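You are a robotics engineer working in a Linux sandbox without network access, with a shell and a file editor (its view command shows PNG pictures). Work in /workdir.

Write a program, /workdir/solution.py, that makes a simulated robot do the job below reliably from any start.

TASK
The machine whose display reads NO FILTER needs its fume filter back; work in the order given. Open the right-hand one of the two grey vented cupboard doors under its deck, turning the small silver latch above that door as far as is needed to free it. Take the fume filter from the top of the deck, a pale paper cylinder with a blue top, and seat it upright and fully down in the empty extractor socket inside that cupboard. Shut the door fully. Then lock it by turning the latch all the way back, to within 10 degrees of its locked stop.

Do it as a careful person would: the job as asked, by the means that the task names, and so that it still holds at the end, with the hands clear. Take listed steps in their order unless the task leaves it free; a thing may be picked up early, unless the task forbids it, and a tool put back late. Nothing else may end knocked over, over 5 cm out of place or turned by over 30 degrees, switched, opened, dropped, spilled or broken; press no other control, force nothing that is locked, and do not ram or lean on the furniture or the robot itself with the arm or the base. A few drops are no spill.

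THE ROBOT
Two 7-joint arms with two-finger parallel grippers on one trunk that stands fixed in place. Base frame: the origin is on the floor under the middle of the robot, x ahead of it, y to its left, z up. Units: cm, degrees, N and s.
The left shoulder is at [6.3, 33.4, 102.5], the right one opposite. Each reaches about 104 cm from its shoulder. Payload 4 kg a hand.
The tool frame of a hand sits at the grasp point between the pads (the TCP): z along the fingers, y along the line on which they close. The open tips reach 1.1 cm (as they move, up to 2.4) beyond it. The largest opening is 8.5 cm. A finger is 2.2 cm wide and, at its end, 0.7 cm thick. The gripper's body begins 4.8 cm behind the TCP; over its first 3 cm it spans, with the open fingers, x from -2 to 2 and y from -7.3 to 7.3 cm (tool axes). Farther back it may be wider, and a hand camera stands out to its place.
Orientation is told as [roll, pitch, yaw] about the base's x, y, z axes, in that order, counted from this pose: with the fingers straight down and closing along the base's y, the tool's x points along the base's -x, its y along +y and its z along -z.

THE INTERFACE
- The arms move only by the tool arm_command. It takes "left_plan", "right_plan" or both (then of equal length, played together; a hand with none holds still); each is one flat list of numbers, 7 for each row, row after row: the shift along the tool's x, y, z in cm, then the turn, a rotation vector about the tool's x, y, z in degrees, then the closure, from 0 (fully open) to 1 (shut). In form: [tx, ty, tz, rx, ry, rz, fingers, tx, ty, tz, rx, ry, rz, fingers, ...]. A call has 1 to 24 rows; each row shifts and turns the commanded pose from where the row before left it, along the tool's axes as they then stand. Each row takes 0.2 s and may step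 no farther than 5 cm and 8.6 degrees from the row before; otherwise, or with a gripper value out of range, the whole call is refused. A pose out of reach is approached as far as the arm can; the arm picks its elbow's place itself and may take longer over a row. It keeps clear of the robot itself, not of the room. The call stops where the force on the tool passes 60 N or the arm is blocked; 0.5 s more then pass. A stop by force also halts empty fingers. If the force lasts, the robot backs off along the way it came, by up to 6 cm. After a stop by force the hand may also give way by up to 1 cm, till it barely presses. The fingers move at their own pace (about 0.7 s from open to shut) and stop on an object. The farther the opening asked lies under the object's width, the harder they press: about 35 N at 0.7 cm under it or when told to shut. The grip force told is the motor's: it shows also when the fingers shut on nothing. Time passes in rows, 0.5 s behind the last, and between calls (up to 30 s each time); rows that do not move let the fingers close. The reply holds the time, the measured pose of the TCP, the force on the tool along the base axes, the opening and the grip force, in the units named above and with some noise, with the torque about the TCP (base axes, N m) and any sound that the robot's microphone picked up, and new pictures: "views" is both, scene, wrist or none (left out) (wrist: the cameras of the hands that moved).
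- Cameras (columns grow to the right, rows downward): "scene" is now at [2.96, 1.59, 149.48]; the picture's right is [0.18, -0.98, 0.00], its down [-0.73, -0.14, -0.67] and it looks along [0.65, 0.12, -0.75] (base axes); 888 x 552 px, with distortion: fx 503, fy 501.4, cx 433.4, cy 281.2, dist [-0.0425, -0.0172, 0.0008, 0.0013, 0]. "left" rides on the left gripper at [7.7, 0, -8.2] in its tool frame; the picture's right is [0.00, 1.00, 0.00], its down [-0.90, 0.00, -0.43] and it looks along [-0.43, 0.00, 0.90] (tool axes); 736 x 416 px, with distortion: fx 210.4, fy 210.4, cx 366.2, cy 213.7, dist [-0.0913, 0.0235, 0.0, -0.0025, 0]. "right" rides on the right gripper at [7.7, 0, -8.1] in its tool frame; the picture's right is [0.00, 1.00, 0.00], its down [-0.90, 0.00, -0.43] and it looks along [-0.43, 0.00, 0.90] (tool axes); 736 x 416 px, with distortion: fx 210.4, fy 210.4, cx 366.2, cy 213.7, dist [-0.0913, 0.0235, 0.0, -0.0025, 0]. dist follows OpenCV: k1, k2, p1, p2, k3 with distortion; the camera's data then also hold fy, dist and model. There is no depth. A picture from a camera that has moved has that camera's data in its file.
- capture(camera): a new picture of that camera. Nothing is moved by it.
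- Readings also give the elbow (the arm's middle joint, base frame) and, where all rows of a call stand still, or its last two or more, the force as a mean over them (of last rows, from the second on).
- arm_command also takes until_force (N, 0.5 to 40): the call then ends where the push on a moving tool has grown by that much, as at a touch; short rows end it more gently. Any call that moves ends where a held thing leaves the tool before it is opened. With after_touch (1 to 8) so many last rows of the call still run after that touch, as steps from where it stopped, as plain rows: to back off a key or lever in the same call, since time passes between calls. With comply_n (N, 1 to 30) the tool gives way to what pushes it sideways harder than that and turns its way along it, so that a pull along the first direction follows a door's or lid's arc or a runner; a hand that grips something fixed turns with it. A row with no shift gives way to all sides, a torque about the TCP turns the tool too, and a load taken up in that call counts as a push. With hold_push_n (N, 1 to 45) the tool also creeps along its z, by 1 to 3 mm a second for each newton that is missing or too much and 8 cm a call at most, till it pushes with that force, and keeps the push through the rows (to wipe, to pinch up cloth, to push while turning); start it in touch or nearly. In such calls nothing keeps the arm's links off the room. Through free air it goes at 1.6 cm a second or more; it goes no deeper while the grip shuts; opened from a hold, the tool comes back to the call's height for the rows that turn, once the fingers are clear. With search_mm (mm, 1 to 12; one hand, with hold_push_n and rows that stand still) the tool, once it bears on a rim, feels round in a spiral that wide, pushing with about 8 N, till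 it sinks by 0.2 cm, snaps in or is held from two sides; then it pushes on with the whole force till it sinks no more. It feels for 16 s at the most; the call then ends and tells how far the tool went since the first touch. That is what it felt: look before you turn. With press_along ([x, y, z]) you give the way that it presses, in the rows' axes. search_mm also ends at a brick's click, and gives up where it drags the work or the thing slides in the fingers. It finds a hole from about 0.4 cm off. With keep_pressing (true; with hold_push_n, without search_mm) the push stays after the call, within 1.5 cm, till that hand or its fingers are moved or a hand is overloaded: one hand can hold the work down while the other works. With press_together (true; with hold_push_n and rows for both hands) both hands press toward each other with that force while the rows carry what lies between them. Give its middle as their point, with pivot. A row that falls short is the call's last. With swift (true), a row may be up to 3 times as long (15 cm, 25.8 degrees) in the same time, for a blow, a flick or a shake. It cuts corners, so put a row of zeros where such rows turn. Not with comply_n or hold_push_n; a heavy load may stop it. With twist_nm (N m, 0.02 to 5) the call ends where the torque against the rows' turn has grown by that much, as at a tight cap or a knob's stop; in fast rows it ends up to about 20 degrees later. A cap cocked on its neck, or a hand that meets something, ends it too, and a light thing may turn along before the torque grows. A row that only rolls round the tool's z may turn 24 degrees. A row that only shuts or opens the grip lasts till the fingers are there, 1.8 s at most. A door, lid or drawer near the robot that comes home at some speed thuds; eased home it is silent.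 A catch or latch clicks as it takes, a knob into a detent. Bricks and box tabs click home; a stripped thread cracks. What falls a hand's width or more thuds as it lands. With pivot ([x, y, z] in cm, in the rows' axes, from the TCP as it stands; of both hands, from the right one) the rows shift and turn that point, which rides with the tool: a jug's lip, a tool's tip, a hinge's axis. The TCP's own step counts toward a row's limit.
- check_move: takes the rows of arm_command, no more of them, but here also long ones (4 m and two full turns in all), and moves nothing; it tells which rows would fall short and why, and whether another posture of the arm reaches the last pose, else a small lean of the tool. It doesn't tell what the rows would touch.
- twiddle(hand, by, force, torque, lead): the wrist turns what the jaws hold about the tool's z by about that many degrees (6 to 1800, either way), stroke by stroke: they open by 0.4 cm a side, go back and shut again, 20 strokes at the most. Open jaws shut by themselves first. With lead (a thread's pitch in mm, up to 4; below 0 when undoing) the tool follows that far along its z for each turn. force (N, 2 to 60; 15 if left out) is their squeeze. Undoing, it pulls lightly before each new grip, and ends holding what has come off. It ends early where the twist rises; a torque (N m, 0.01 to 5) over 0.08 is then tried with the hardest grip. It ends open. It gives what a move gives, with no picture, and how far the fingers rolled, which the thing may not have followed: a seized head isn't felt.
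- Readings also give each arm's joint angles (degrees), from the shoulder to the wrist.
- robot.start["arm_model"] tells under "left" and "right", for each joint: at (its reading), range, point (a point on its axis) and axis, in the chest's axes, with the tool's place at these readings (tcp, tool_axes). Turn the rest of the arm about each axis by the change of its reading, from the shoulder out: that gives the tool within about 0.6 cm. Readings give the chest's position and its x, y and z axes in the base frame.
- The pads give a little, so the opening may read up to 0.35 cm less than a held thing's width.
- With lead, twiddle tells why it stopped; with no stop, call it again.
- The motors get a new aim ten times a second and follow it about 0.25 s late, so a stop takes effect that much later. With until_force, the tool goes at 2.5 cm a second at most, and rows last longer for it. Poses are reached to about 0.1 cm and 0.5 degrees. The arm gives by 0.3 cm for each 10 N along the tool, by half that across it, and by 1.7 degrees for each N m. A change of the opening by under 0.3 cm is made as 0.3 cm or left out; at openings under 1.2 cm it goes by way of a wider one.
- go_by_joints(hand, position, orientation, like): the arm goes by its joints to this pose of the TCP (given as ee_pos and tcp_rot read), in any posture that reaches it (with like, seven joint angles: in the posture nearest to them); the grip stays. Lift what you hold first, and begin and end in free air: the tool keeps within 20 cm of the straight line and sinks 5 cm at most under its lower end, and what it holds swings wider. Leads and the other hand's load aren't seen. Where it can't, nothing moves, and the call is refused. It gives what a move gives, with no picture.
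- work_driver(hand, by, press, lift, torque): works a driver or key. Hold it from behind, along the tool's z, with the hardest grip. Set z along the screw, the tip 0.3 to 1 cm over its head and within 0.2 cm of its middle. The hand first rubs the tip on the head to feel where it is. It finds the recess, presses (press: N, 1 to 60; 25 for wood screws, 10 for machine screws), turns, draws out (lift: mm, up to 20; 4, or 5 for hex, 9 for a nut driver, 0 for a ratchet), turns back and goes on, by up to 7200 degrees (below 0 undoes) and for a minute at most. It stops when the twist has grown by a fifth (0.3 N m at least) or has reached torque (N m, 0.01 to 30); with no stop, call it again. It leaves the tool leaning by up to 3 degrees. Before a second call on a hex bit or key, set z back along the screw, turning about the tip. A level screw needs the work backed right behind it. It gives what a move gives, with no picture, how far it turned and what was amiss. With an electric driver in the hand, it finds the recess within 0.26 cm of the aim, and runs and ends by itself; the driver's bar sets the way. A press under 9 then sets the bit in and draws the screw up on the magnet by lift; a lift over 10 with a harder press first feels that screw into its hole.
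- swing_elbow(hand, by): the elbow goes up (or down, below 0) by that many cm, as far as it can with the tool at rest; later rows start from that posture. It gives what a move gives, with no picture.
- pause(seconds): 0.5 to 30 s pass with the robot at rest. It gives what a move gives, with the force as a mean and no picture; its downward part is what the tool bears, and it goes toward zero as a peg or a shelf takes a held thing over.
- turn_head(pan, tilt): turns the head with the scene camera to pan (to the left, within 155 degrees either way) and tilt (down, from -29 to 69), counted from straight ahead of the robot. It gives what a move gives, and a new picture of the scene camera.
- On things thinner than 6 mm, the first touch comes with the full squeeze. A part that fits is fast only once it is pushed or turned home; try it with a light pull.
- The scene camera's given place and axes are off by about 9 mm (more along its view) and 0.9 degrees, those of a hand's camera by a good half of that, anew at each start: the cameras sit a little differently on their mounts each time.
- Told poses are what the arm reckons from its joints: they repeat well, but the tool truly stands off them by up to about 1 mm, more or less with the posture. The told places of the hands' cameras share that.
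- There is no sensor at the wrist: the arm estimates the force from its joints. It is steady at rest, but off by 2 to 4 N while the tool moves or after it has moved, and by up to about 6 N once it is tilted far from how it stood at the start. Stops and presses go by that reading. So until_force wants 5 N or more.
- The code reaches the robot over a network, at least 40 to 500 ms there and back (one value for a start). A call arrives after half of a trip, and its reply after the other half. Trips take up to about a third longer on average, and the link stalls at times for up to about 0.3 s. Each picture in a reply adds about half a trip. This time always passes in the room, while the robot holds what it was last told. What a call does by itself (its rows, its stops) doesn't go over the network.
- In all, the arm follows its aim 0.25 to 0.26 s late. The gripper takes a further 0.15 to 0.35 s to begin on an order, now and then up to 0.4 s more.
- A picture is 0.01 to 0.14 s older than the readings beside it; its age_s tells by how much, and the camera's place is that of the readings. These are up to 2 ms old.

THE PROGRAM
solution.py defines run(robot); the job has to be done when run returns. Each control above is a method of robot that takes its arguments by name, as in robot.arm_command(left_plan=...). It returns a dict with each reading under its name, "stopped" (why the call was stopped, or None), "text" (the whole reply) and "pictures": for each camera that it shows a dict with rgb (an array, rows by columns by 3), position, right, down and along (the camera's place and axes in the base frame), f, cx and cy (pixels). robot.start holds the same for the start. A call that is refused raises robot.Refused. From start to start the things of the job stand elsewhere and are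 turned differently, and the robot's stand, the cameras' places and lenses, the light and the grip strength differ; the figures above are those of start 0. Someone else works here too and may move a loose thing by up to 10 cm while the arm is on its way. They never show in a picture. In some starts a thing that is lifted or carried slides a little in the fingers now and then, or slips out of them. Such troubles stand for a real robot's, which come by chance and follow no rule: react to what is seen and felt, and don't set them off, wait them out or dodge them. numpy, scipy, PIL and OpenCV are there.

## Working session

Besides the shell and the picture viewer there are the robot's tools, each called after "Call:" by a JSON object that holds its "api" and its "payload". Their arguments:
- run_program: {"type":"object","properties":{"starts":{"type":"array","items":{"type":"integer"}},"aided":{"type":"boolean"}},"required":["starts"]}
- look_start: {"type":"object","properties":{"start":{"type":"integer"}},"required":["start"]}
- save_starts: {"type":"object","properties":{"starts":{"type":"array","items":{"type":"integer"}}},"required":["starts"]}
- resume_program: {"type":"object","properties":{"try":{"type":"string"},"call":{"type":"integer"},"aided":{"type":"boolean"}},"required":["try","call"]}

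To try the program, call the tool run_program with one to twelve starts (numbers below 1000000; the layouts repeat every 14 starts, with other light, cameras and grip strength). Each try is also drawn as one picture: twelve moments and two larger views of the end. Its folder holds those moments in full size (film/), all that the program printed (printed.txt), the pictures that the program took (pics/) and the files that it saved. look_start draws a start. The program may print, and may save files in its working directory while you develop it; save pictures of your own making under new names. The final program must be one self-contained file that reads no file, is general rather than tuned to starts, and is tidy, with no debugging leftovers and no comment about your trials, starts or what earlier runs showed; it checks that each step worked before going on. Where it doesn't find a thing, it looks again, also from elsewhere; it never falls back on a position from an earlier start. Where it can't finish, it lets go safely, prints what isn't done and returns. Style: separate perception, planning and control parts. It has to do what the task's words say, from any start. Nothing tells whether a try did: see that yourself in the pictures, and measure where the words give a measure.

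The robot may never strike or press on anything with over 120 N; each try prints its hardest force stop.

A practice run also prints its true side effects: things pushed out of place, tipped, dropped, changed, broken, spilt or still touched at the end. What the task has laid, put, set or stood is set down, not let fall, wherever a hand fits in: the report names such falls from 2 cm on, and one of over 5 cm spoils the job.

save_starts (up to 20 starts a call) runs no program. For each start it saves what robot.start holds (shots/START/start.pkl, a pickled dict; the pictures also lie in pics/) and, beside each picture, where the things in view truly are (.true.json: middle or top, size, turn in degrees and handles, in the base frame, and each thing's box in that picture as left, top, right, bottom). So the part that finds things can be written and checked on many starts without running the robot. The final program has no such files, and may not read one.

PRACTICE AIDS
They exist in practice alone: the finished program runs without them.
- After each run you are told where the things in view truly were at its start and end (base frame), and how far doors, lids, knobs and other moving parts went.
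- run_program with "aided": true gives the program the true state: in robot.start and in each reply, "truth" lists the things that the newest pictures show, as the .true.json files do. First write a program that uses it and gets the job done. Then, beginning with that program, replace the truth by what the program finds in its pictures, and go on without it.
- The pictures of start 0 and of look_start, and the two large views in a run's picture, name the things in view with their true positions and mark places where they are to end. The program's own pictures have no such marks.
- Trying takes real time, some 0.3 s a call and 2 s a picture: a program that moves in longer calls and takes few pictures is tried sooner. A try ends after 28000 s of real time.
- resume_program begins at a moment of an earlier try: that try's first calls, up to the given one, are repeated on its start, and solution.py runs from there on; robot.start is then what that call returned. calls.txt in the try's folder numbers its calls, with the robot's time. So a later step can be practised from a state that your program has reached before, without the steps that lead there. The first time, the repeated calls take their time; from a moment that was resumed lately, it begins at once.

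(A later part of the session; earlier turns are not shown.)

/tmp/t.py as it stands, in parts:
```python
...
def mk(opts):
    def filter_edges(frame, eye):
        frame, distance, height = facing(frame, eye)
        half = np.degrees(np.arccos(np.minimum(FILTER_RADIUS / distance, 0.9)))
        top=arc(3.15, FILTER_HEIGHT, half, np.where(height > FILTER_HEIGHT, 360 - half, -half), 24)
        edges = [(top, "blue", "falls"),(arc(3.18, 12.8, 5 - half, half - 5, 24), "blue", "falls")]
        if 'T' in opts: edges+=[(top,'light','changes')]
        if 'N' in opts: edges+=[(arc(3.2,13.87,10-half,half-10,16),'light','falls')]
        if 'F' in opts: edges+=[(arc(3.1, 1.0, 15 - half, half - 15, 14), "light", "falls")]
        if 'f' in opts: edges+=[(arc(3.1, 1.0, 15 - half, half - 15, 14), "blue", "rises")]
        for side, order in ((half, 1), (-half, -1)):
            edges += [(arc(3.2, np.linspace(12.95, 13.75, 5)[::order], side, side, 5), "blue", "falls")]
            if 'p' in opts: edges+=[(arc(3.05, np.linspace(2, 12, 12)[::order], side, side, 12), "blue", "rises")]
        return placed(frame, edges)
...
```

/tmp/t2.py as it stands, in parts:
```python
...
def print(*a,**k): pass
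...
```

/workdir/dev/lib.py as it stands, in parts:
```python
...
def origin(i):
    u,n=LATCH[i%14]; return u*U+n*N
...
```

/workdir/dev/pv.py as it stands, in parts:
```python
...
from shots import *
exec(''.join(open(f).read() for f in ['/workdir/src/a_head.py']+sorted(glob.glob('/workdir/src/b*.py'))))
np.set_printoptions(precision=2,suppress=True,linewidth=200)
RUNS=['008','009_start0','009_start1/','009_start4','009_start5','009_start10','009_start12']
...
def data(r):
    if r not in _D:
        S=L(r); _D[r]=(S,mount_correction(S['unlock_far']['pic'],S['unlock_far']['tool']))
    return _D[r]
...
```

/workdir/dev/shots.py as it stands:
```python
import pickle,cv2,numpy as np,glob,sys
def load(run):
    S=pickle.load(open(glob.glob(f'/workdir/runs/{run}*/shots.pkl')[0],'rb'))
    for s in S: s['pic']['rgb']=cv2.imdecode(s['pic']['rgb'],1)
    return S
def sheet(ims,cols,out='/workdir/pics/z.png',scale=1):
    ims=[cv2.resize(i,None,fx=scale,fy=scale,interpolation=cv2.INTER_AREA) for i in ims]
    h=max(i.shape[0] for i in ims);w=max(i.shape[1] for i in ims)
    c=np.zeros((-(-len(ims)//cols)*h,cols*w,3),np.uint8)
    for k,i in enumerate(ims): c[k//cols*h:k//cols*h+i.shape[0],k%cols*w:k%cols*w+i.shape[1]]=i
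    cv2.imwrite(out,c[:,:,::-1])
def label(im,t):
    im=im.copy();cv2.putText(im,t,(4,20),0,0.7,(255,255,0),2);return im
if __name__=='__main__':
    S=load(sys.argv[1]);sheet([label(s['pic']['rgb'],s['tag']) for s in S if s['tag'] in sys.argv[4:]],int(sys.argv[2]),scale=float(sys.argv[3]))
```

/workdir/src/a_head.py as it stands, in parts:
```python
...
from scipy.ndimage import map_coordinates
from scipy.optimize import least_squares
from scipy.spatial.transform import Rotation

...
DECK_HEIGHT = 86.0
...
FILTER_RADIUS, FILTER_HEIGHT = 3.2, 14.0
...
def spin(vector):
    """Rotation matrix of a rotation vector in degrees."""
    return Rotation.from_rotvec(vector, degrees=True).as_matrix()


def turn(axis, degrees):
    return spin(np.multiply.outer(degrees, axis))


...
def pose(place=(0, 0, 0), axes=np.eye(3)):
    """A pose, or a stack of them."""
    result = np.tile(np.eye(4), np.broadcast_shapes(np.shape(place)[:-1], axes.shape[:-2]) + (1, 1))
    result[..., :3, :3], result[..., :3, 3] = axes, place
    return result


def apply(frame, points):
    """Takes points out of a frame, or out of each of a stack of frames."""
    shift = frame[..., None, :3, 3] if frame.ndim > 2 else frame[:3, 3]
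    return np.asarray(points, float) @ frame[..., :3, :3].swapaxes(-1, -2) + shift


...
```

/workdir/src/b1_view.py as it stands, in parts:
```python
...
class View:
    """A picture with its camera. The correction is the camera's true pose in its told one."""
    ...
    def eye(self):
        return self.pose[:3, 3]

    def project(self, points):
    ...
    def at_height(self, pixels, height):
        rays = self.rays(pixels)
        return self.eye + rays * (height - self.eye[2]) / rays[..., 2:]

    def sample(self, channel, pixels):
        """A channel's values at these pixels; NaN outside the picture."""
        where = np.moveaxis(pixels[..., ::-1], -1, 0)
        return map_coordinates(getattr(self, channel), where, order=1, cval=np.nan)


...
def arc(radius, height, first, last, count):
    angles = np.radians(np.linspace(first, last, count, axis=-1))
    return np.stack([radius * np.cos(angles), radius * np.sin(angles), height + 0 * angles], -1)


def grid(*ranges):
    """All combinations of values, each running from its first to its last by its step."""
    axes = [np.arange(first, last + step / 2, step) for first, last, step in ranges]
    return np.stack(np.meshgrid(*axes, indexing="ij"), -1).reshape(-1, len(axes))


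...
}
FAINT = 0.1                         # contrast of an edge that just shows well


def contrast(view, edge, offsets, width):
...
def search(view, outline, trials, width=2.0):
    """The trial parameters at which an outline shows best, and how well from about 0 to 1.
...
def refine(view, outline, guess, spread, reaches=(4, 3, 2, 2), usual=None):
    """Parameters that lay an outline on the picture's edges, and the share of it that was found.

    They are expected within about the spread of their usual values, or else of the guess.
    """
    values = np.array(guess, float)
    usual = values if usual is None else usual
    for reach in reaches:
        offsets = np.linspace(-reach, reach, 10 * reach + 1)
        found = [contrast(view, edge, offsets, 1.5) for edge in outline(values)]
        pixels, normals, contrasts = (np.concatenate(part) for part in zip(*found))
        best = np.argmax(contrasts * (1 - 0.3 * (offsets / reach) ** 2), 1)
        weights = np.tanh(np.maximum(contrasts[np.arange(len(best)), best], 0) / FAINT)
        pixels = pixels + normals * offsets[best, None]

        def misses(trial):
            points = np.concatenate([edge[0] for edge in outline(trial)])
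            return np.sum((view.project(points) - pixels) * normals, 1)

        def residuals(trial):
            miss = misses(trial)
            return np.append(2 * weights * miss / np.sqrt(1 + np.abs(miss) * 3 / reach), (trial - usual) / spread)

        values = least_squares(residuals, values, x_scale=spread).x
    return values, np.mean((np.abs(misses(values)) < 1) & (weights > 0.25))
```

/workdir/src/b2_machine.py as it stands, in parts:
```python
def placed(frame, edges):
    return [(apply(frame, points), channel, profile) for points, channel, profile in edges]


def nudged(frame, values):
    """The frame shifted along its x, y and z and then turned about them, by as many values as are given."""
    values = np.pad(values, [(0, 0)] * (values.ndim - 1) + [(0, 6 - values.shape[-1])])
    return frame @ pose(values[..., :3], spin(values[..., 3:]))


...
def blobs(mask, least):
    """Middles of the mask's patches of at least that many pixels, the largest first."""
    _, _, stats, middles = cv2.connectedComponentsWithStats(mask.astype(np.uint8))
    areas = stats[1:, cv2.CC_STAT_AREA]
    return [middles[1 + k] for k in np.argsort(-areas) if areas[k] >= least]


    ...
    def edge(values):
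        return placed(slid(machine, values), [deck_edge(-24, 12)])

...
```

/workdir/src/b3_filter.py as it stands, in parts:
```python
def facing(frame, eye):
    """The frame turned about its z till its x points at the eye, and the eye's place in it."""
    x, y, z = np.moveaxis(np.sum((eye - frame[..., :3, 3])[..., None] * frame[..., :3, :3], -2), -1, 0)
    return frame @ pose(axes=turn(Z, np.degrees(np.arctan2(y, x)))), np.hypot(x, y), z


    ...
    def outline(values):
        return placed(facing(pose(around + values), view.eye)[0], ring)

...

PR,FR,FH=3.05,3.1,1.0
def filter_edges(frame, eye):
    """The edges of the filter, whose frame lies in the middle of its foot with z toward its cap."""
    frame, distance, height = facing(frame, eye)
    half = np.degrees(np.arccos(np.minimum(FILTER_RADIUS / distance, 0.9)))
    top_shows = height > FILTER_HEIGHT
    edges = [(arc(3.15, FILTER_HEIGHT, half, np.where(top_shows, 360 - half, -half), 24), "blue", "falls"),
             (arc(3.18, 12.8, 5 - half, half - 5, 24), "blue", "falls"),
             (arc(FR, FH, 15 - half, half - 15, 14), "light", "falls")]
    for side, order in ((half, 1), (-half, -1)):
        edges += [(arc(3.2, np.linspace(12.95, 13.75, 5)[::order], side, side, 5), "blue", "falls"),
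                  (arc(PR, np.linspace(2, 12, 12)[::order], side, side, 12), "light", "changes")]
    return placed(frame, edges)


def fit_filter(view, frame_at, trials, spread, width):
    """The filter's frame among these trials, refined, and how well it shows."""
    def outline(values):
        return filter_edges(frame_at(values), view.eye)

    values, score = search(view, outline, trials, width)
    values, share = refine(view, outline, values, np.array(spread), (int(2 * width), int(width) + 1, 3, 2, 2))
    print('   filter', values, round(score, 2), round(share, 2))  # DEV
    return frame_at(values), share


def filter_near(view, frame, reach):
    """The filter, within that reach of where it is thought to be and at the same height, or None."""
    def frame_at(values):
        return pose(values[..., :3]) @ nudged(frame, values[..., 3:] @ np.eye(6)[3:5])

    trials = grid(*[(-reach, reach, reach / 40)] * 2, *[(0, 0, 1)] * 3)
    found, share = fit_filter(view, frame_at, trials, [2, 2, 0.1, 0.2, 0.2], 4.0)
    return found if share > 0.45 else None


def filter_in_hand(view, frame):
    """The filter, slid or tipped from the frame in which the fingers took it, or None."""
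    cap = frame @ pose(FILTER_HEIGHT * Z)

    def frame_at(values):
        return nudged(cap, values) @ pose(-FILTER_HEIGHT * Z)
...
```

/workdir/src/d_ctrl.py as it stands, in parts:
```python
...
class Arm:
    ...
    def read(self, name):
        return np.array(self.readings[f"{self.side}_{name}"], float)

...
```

View /workdir/pics/z.png

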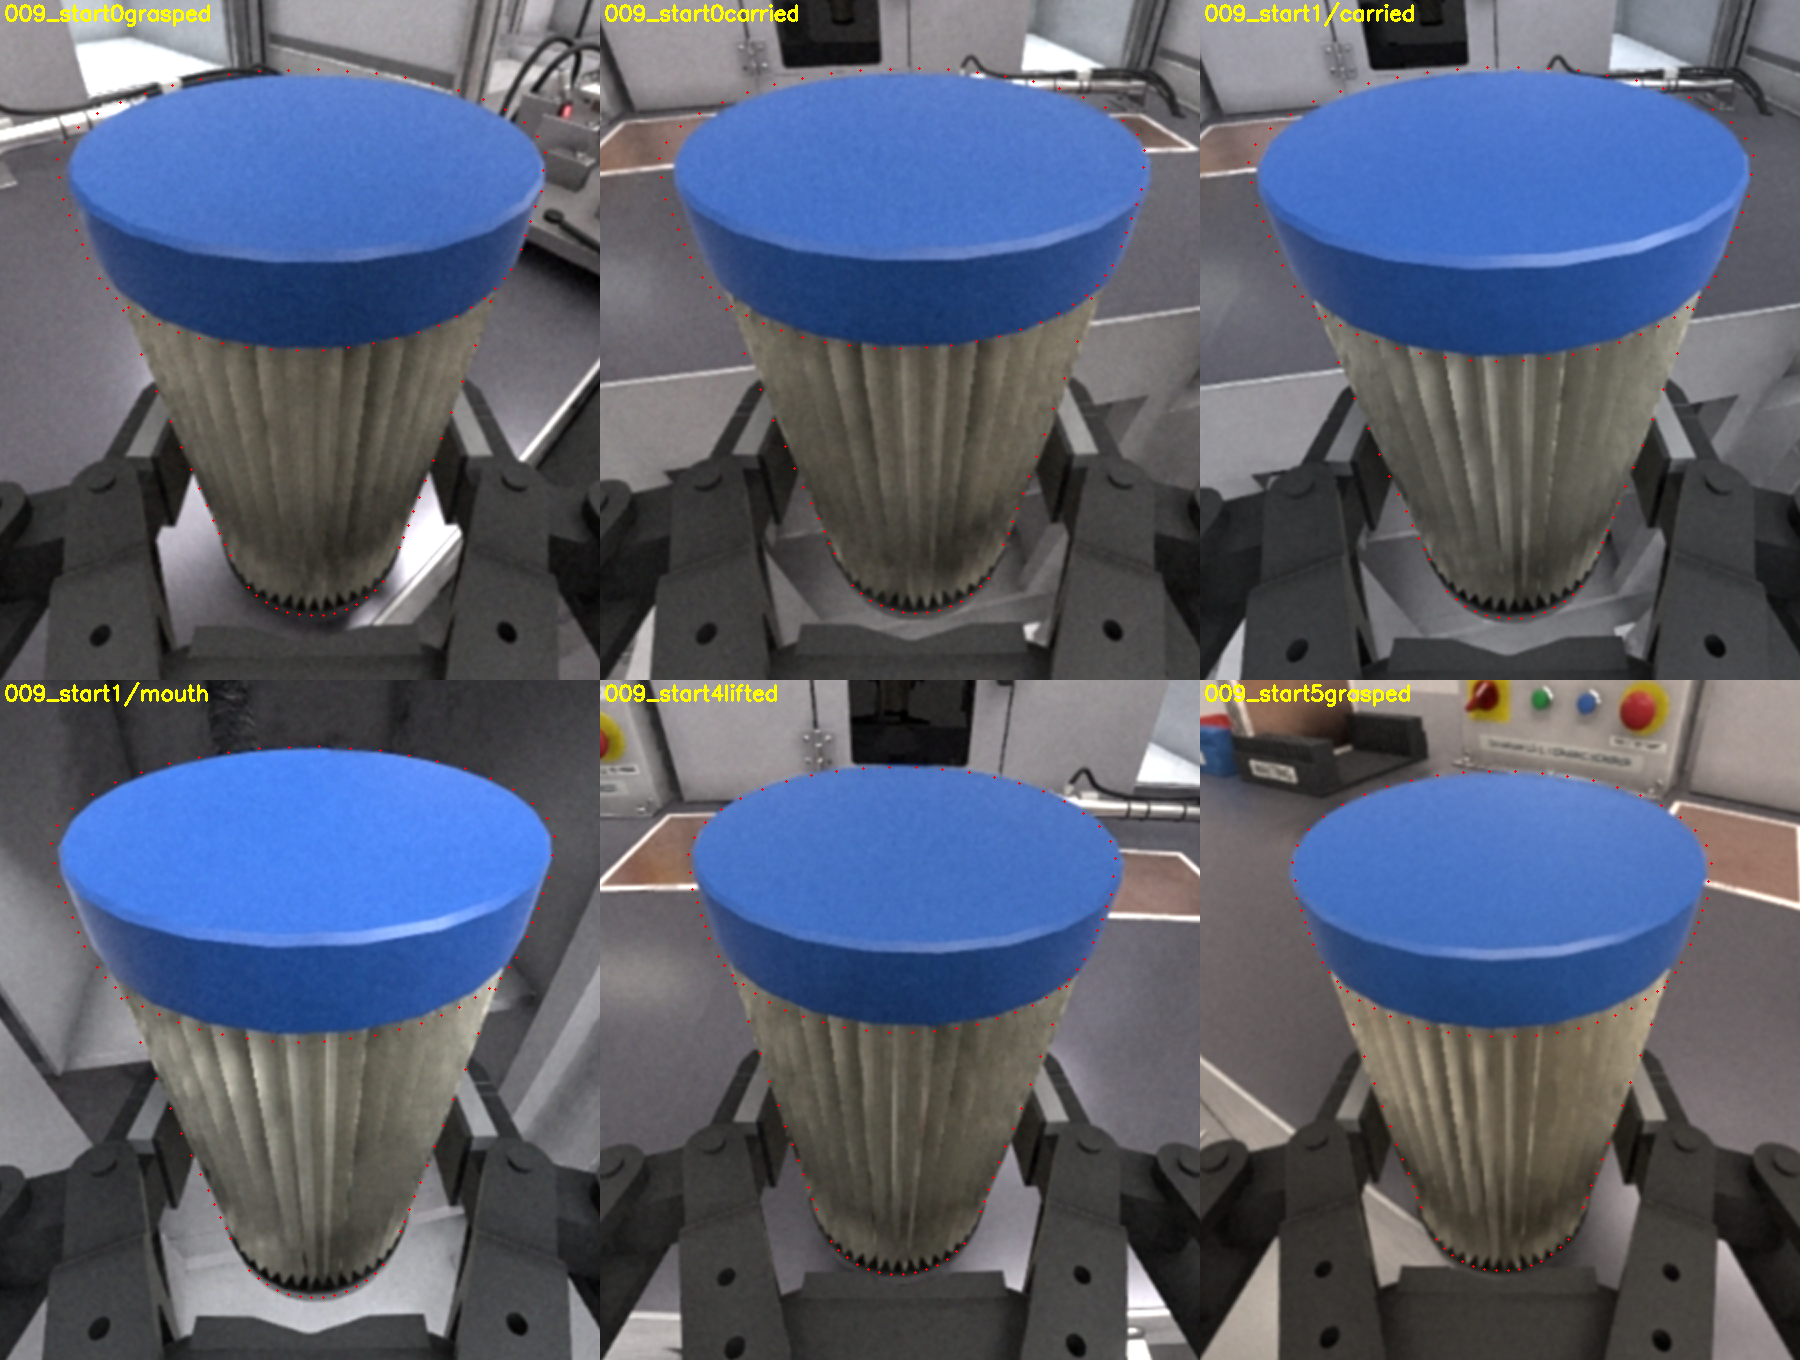

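```bash
cd /workdir; python3 - <<'E'
s=open('src/b1_view.py').read()
i=s.index("        def misses(trial):")
s=s[:i]+'''        for _ in range(4):
            trials = values + np.vstack([0 * spread, np.diag(spread) / 1000])
            points = np.concatenate([edge[0] for edge in outline(trials)], -2)
            misses = np.sum((view.project(points) - pixels) * normals, -1)
            miss, rates = misses[0], (misses[1:] - misses[0]) * 1000
            weighted = rates * 4 * weights ** 2 / (1 + (2 * miss / reach) ** 2)
            pull = weighted @ miss + (values - usual) / spread
            values = values - spread * np.linalg.solve(weighted @ rates.T + np.eye(len(values)), pull)
    return values, np.mean((np.abs(miss) < 1.2) & (weights > 0.25))

'''
s=s.replace("offsets[best, None]\n\n        for _","offsets[best, None]\n        for _")
open('src/b1_view.py','w').write(s)
s=open('src/a_head.py').read().replace("from scipy.optimize import least_squares\n","")
open('src/a_head.py','w').write(s)
E
sed -i "s/for opts in (.*):/for opts in ('','T','TN','pf','Tpf','TNpf'):/; s/arc(3.05, np/arc(3.15, np/" /tmp/t.py; python3 /tmp/t.py
```

```text
       mean [ 0.01 -0.01  0.04  0.41  0.96] sd [0.06 0.05 0.04 0.42 0.04] max [0.09 0.12 0.11 1.07] minshare 0.86
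     above [ 0.02 -0.5  -0.26  5.53  0.81] [0.13 0.66 0.41 7.53 0.08] [ 0.24  1.6   1.11 18.87] 0.67
T      mean [ 0.01 -0.02  0.03  0.35  0.91] sd [0.05 0.05 0.04 0.37 0.06] max [0.09 0.12 0.1  1.1 ] minshare 0.77
     above [ 0.06 -0.    0.01  0.38  0.87] [0.04 0.04 0.04 0.6  0.03] [0.11 0.05 0.08 1.39] 0.84
TN     mean [ 0.02 -0.02  0.03  0.34  0.92] sd [0.05 0.05 0.04 0.37 0.04] max [0.11 0.11 0.09 1.07] minshare 0.83
     above [ 0.06 -0.02  0.01  0.49  0.79] [0.03 0.03 0.04 0.63 0.03] [0.1  0.06 0.09 1.43] 0.72
pf     mean [0.01 0.03 0.03 0.3  0.9 ] sd [0.05 0.04 0.04 0.3  0.04] max [0.14 0.15 0.1  0.78] minshare 0.8
     above [ 0.03  0.02 -0.    0.3   0.81] [0.05 0.04 0.04 0.52 0.05] [0.1  0.07 0.06 1.04] 0.71
Tpf    mean [0.01 0.03 0.03 0.28 0.88] sd [0.05 0.04 0.04 0.28 0.04] max [0.13 0.15 0.09 0.77] minshare 0.77
     above [0.04 0.03 0.   0.33 0.83] [0.04 0.02 0.04 0.44 0.05] [0.09 0.07 0.08 1.03] 0.75
TNpf   mean [0.02 0.02 0.03 0.24 0.88] sd [0.05 0.05 0.04 0.28 0.04] max [0.14 0.14 0.09 0.84] minshare 0.79
     above [0.04 0.02 0.01 0.37 0.76] [0.04 0.03 0.04 0.48 0.02] [0.09 0.06 0.08 1.07] 0.71
```

```bash
cd /workdir; python3 - <<'E'
s=open('src/b3_filter.py').read()
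i=s.index("PR,FR,FH")
s=s[:i]+'''
def filter_edges(frame, eye):
    """The edges of the filter, whose frame lies in the middle of its foot with z toward its cap."""
    frame, distance, height = facing(frame, eye)
    half = np.degrees(np.arccos(np.minimum(FILTER_RADIUS / distance, 0.9)))
    top = arc(3.15, FILTER_HEIGHT, half, np.where(height > FILTER_HEIGHT, 360 - half, -half), 24)
    edges = [(top, "blue", "falls"), (top[..., ::2, :], "light", "changes"),
             (arc(3.18, 12.8, 5 - half, half - 5, 24), "blue", "falls"),
             (arc(3.1, 1.0, 15 - half, half - 15, 14), "blue", "rises")]
    for side, order in ((half, 1), (-half, -1)):
        edges += [(arc(3.2, np.linspace(12.95, 13.75, 5)[::order], side, side, 5), "blue", "falls"),
                  (arc(3.15, np.linspace(2, 12, 12)[::order], side, side, 12), "blue", "rises")]
    return placed(frame, edges)


def fit_filter(view, frame_at, trials, spread, width):
    """The filter's frame that fits best, from among these trials, and how much of its outline shows."""
    def outline(values):
        return filter_edges(frame_at(values), view.eye)

    values, score = search(view, outline, trials, width)
    values, share = refine(view, outline, values, np.array(spread), (int(2 * width), int(width) + 1, 3, 2, 2))
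    frame = frame_at(values)
    band = view.sample("blue", view.project(apply(facing(frame, view.eye)[0], arc(3.2, 13.4, -40, 40, 9))))
    print('   filter', values, round(score, 2), round(share, 2), np.median(band).round(2))  # DEV
    return frame, share * (np.median(band) > 0.2)


def filter_on_deck(view, machine):
    """The filter standing or lying on the deck, in a picture of the head's camera, or None."""
    fits = []
    for middle in blobs(view.blue > 0.3, 60)[:6]:
        for lean, height in ((0, FILTER_HEIGHT - 0.5), (90, FILTER_RADIUS)):
            cap = view.at_height(middle, DECK_HEIGHT + height)
            x, y, _ = apply(inv(machine), cap)
            if not (-80 < x < 35 and -3 < y < 46):
                continue

            def frame_at(values):
                axes = turn(Z, values[..., 2]) @ turn(X, lean)
                return pose(cap + values * [1, 1, 0], axes) @ pose((0.5 - FILTER_HEIGHT) * Z)

            trials = grid((-3, 3, 0.4), (-3, 3, 0.4), (0, 354 if lean else 0, 6))
            fits.append(fit_filter(view, frame_at, trials, [1, 1, 5], 2.0))
    frame, share = max(fits, key=lambda fit: fit[1], default=(None, 0))
    return frame if share > SHOWS else None


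def filter_near(view, frame, reach, rise=0.0):
    """The filter, within that reach and rise of the frame in which it is expected, or None."""
    middle = apply(frame, FILTER_HEIGHT / 2 * Z)

    def frame_at(values):
        return pose(middle + values[..., :3], spin(values[..., 3:])) @ pose(-middle) @ frame

    trials = grid(*[(-reach, reach, 0.3)] * 2, (0, rise, 0.3), *[(0, 0, 1)] * 3)
    found, share = fit_filter(view, frame_at, trials, [2, 2, 0.1 + rise, 0.2 + 3 * rise, 0.2 + 3 * rise, 5], 4.0)
    return found if share > SHOWS else None


def filter_in_hand(view, frame):
    """The filter, slid or tipped from the frame in which the fingers are meant to hold it, or None."""
    def frame_at(values):
        return nudged(frame @ pose(FILTER_HEIGHT * Z), values) @ pose(-FILTER_HEIGHT * Z)

    for trials in (grid((-0.4, 0.4, 0.2), (-1, 1.4, 0.2), (-1.6, 0.4, 0.2), (-8, 8, 4), (0, 0, 1)),
                   grid((0, 0, 1), (-3, 7, 0.25), (-7, 2, 0.25), (-42, 30, 6), (0, 0, 1))):
        found, share = fit_filter(view, frame_at, trials, [0.3, 2, 2, 10, 1], 6.0)
        if share > SHOWS + 0.1:
            break
    return found if share > SHOWS else None

'''
open('src/b3_filter.py','w').write(s)
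s=open('src/b1_view.py').read()
s=s.replace("FAINT = 0.1                         # contrast of an edge that just shows well\n","FAINT = 0.1                         # contrast of an edge that just shows well\nSHOWS = 0.55                        # share of an outline that must be found\n")
open('src/b1_view.py','w').write(s)
E
cat > /tmp/t.py <<'E'
exec(open('/workdir/dev/pv.py').read())
import time,lib,json
for k in range(14):
    st=pickle.load(open(f'/workdir/shots/{k}/start.pkl','rb')); v=View(st['pictures']['scene']); t0=time.time()
    F=filter_on_deck(v,pose(lib.origin(k),turn(Z,-45.)))
    T=[t for f in glob.glob(f'/workdir/shots/{k}/pics/*.true.json') for t in (lambda j:j if isinstance(j,list) else j.get('things',[]))(json.load(open(f))) if t['name']=='fume filter']
    print(k,None if F is None else apply(F,7*Z)-T[0]['centre'],round(time.time()-t0,1))
for r in RUNS:
    S,c=data(r); M=S['machine']['M']
    for tag in ('open','display'): print(r,tag,filter_on_deck(View(S[tag]['pic']),M) is not None)
    s=S['released']; F=filter_near(View(s['pic'],c),M@pose((-1.5,13.2,51.5)),1.5,3.0)
    if F is not None: print(apply(inv(M),F[:3,3]),apply(inv(M),apply(F,14*Z)))
    print(filter_near(View(S['socket_near']['pic'],c),M@pose((-1.5,13.2,51.5)),1.5,3.0))
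E
python3 /tmp/t.py | awk '/^   filter/{a=a" | "$(NF-2)" "$(NF-1)" "$NF; next}{print $0, a; a=""}'
```

```text
0 [-2.85  0.74  0.  ] 0.5  | 0.77 0.94 0.72 | 0.48 0.47 0.4 | 0.21 0.23 0.01
1 None 0.4  | 0.22 0.2 -0.0 | 0.26 0.31 0.0 | 0.39 0.49 0.44
2 [-2.22 -1.67  0.  ] 0.4  | 0.76 0.96 0.68 | 0.5 0.48 0.6 | 0.21 0.22 -0.01
3 [-0.15  0.08  0.  ] 0.4  | 0.79 0.94 0.73 | 0.47 0.45 0.73 | 0.23 0.2 -0.01
4 [0.86 1.5  0.  ] 0.4  | 0.78 0.96 0.73 | 0.43 0.48 0.64
5 [0.56 0.86 0.  ] 0.4  | 0.72 0.91 0.76 | 0.39 0.37 0.68 | 0.23 0.19 -0.01
6 [-2.12  0.1   0.  ] 0.4  | 0.7 0.84 0.71 | 0.52 0.42 0.22 | 0.22 0.24 -0.01
7 [-1.01 -0.94  0.  ] 0.4  | 0.63 0.75 0.68 | 0.61 0.56 0.63
8 [1.82 0.25 0.  ] 0.4  | 0.78 0.94 0.74 | 0.46 0.37 0.34 | 0.23 0.21 -0.01
9 [0.61 0.36 0.  ] 0.4  | 0.75 0.86 0.76 | 0.53 0.49 0.27 | 0.22 0.2 -0.01
10 [-0.09 -0.87  0.  ] 0.4  | 0.77 0.93 0.71 | 0.47 0.41 0.39 | 0.22 0.21 -0.01
11 None 0.4  | 0.64 0.55 0.74 | 0.52 0.49 0.59
12 [-0.55 -0.75  0.  ] 0.4  | 0.66 0.84 0.73 | 0.56 0.48 0.64 | 0.21 0.19 -0.01
13 None 0.4  | 0.25 0.48 0.02 | 0.37 0.42 0.03
008 open True  | 0.79 0.94 0.77 | 0.46 0.38 0.35 | 0.23 0.24 -0.01
008 display False  | 0.22 0.21 -0.01
[-1.57 13.5  51.51] [-1.45 13.44 65.51]  | 0.73 0.87 0.61
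None  | 0.08 0.23 0.01
009_start0 open True  | 0.78 0.94 0.71 | 0.5 0.39 0.41 | 0.2 0.24 -0.01
009_start0 display False  | 0.21 0.23 0.04
[-1.56 13.4  51.46] [-1.45 13.5  65.46]  | 0.73 0.87 0.63
None  | 0.1 0.31 0.01
009_start1/ open True  | 0.79 0.94 0.76 | 0.49 0.41 0.29 | 0.23 0.21 -0.0
009_start1/ display False  | 0.23 0.22 -0.0
[-2.01 13.51 51.39] [-2.   13.39 65.39]  | 0.75 0.84 0.62
None  | 0.09 0.18 0.0
009_start4 open True  | 0.77 0.96 0.72 | 0.43 0.31 0.68 | 0.22 0.23 -0.0
009_start4 display False  | 0.22 0.23 -0.0
[-1.5  13.41 51.49] [-1.36 13.4  65.49]  | 0.75 0.85 0.61
None  | 0.11 0.27 0.01
009_start5 open True  | 0.74 0.93 0.74 | 0.39 0.39 0.7 | 0.23 0.23 -0.01
009_start5 display False  | 0.24 0.22 -0.01
[-1.52 13.33 51.42] [-1.44 13.5  65.42]  | 0.71 0.83 0.62
None  | 0.09 0.19 0.0
009_start10 open True  | 0.76 0.93 0.72 | 0.49 0.39 0.33 | 0.22 0.25 -0.01
009_start10 display False  | 0.23 0.29 -0.01
None  | 0.18 0.2 0.01 | 0.07 0.24 -0.0
009_start12 open True  | 0.73 0.93 0.72 | 0.57 0.49 0.7 | 0.22 0.22 -0.01
009_start12 display False  | 0.22 0.24 -0.01
[-1.61 13.46 51.51] [-1.43 13.43 65.5 ]  | 0.73 0.85 0.59
None  | 0.07 0.13 0.01
```

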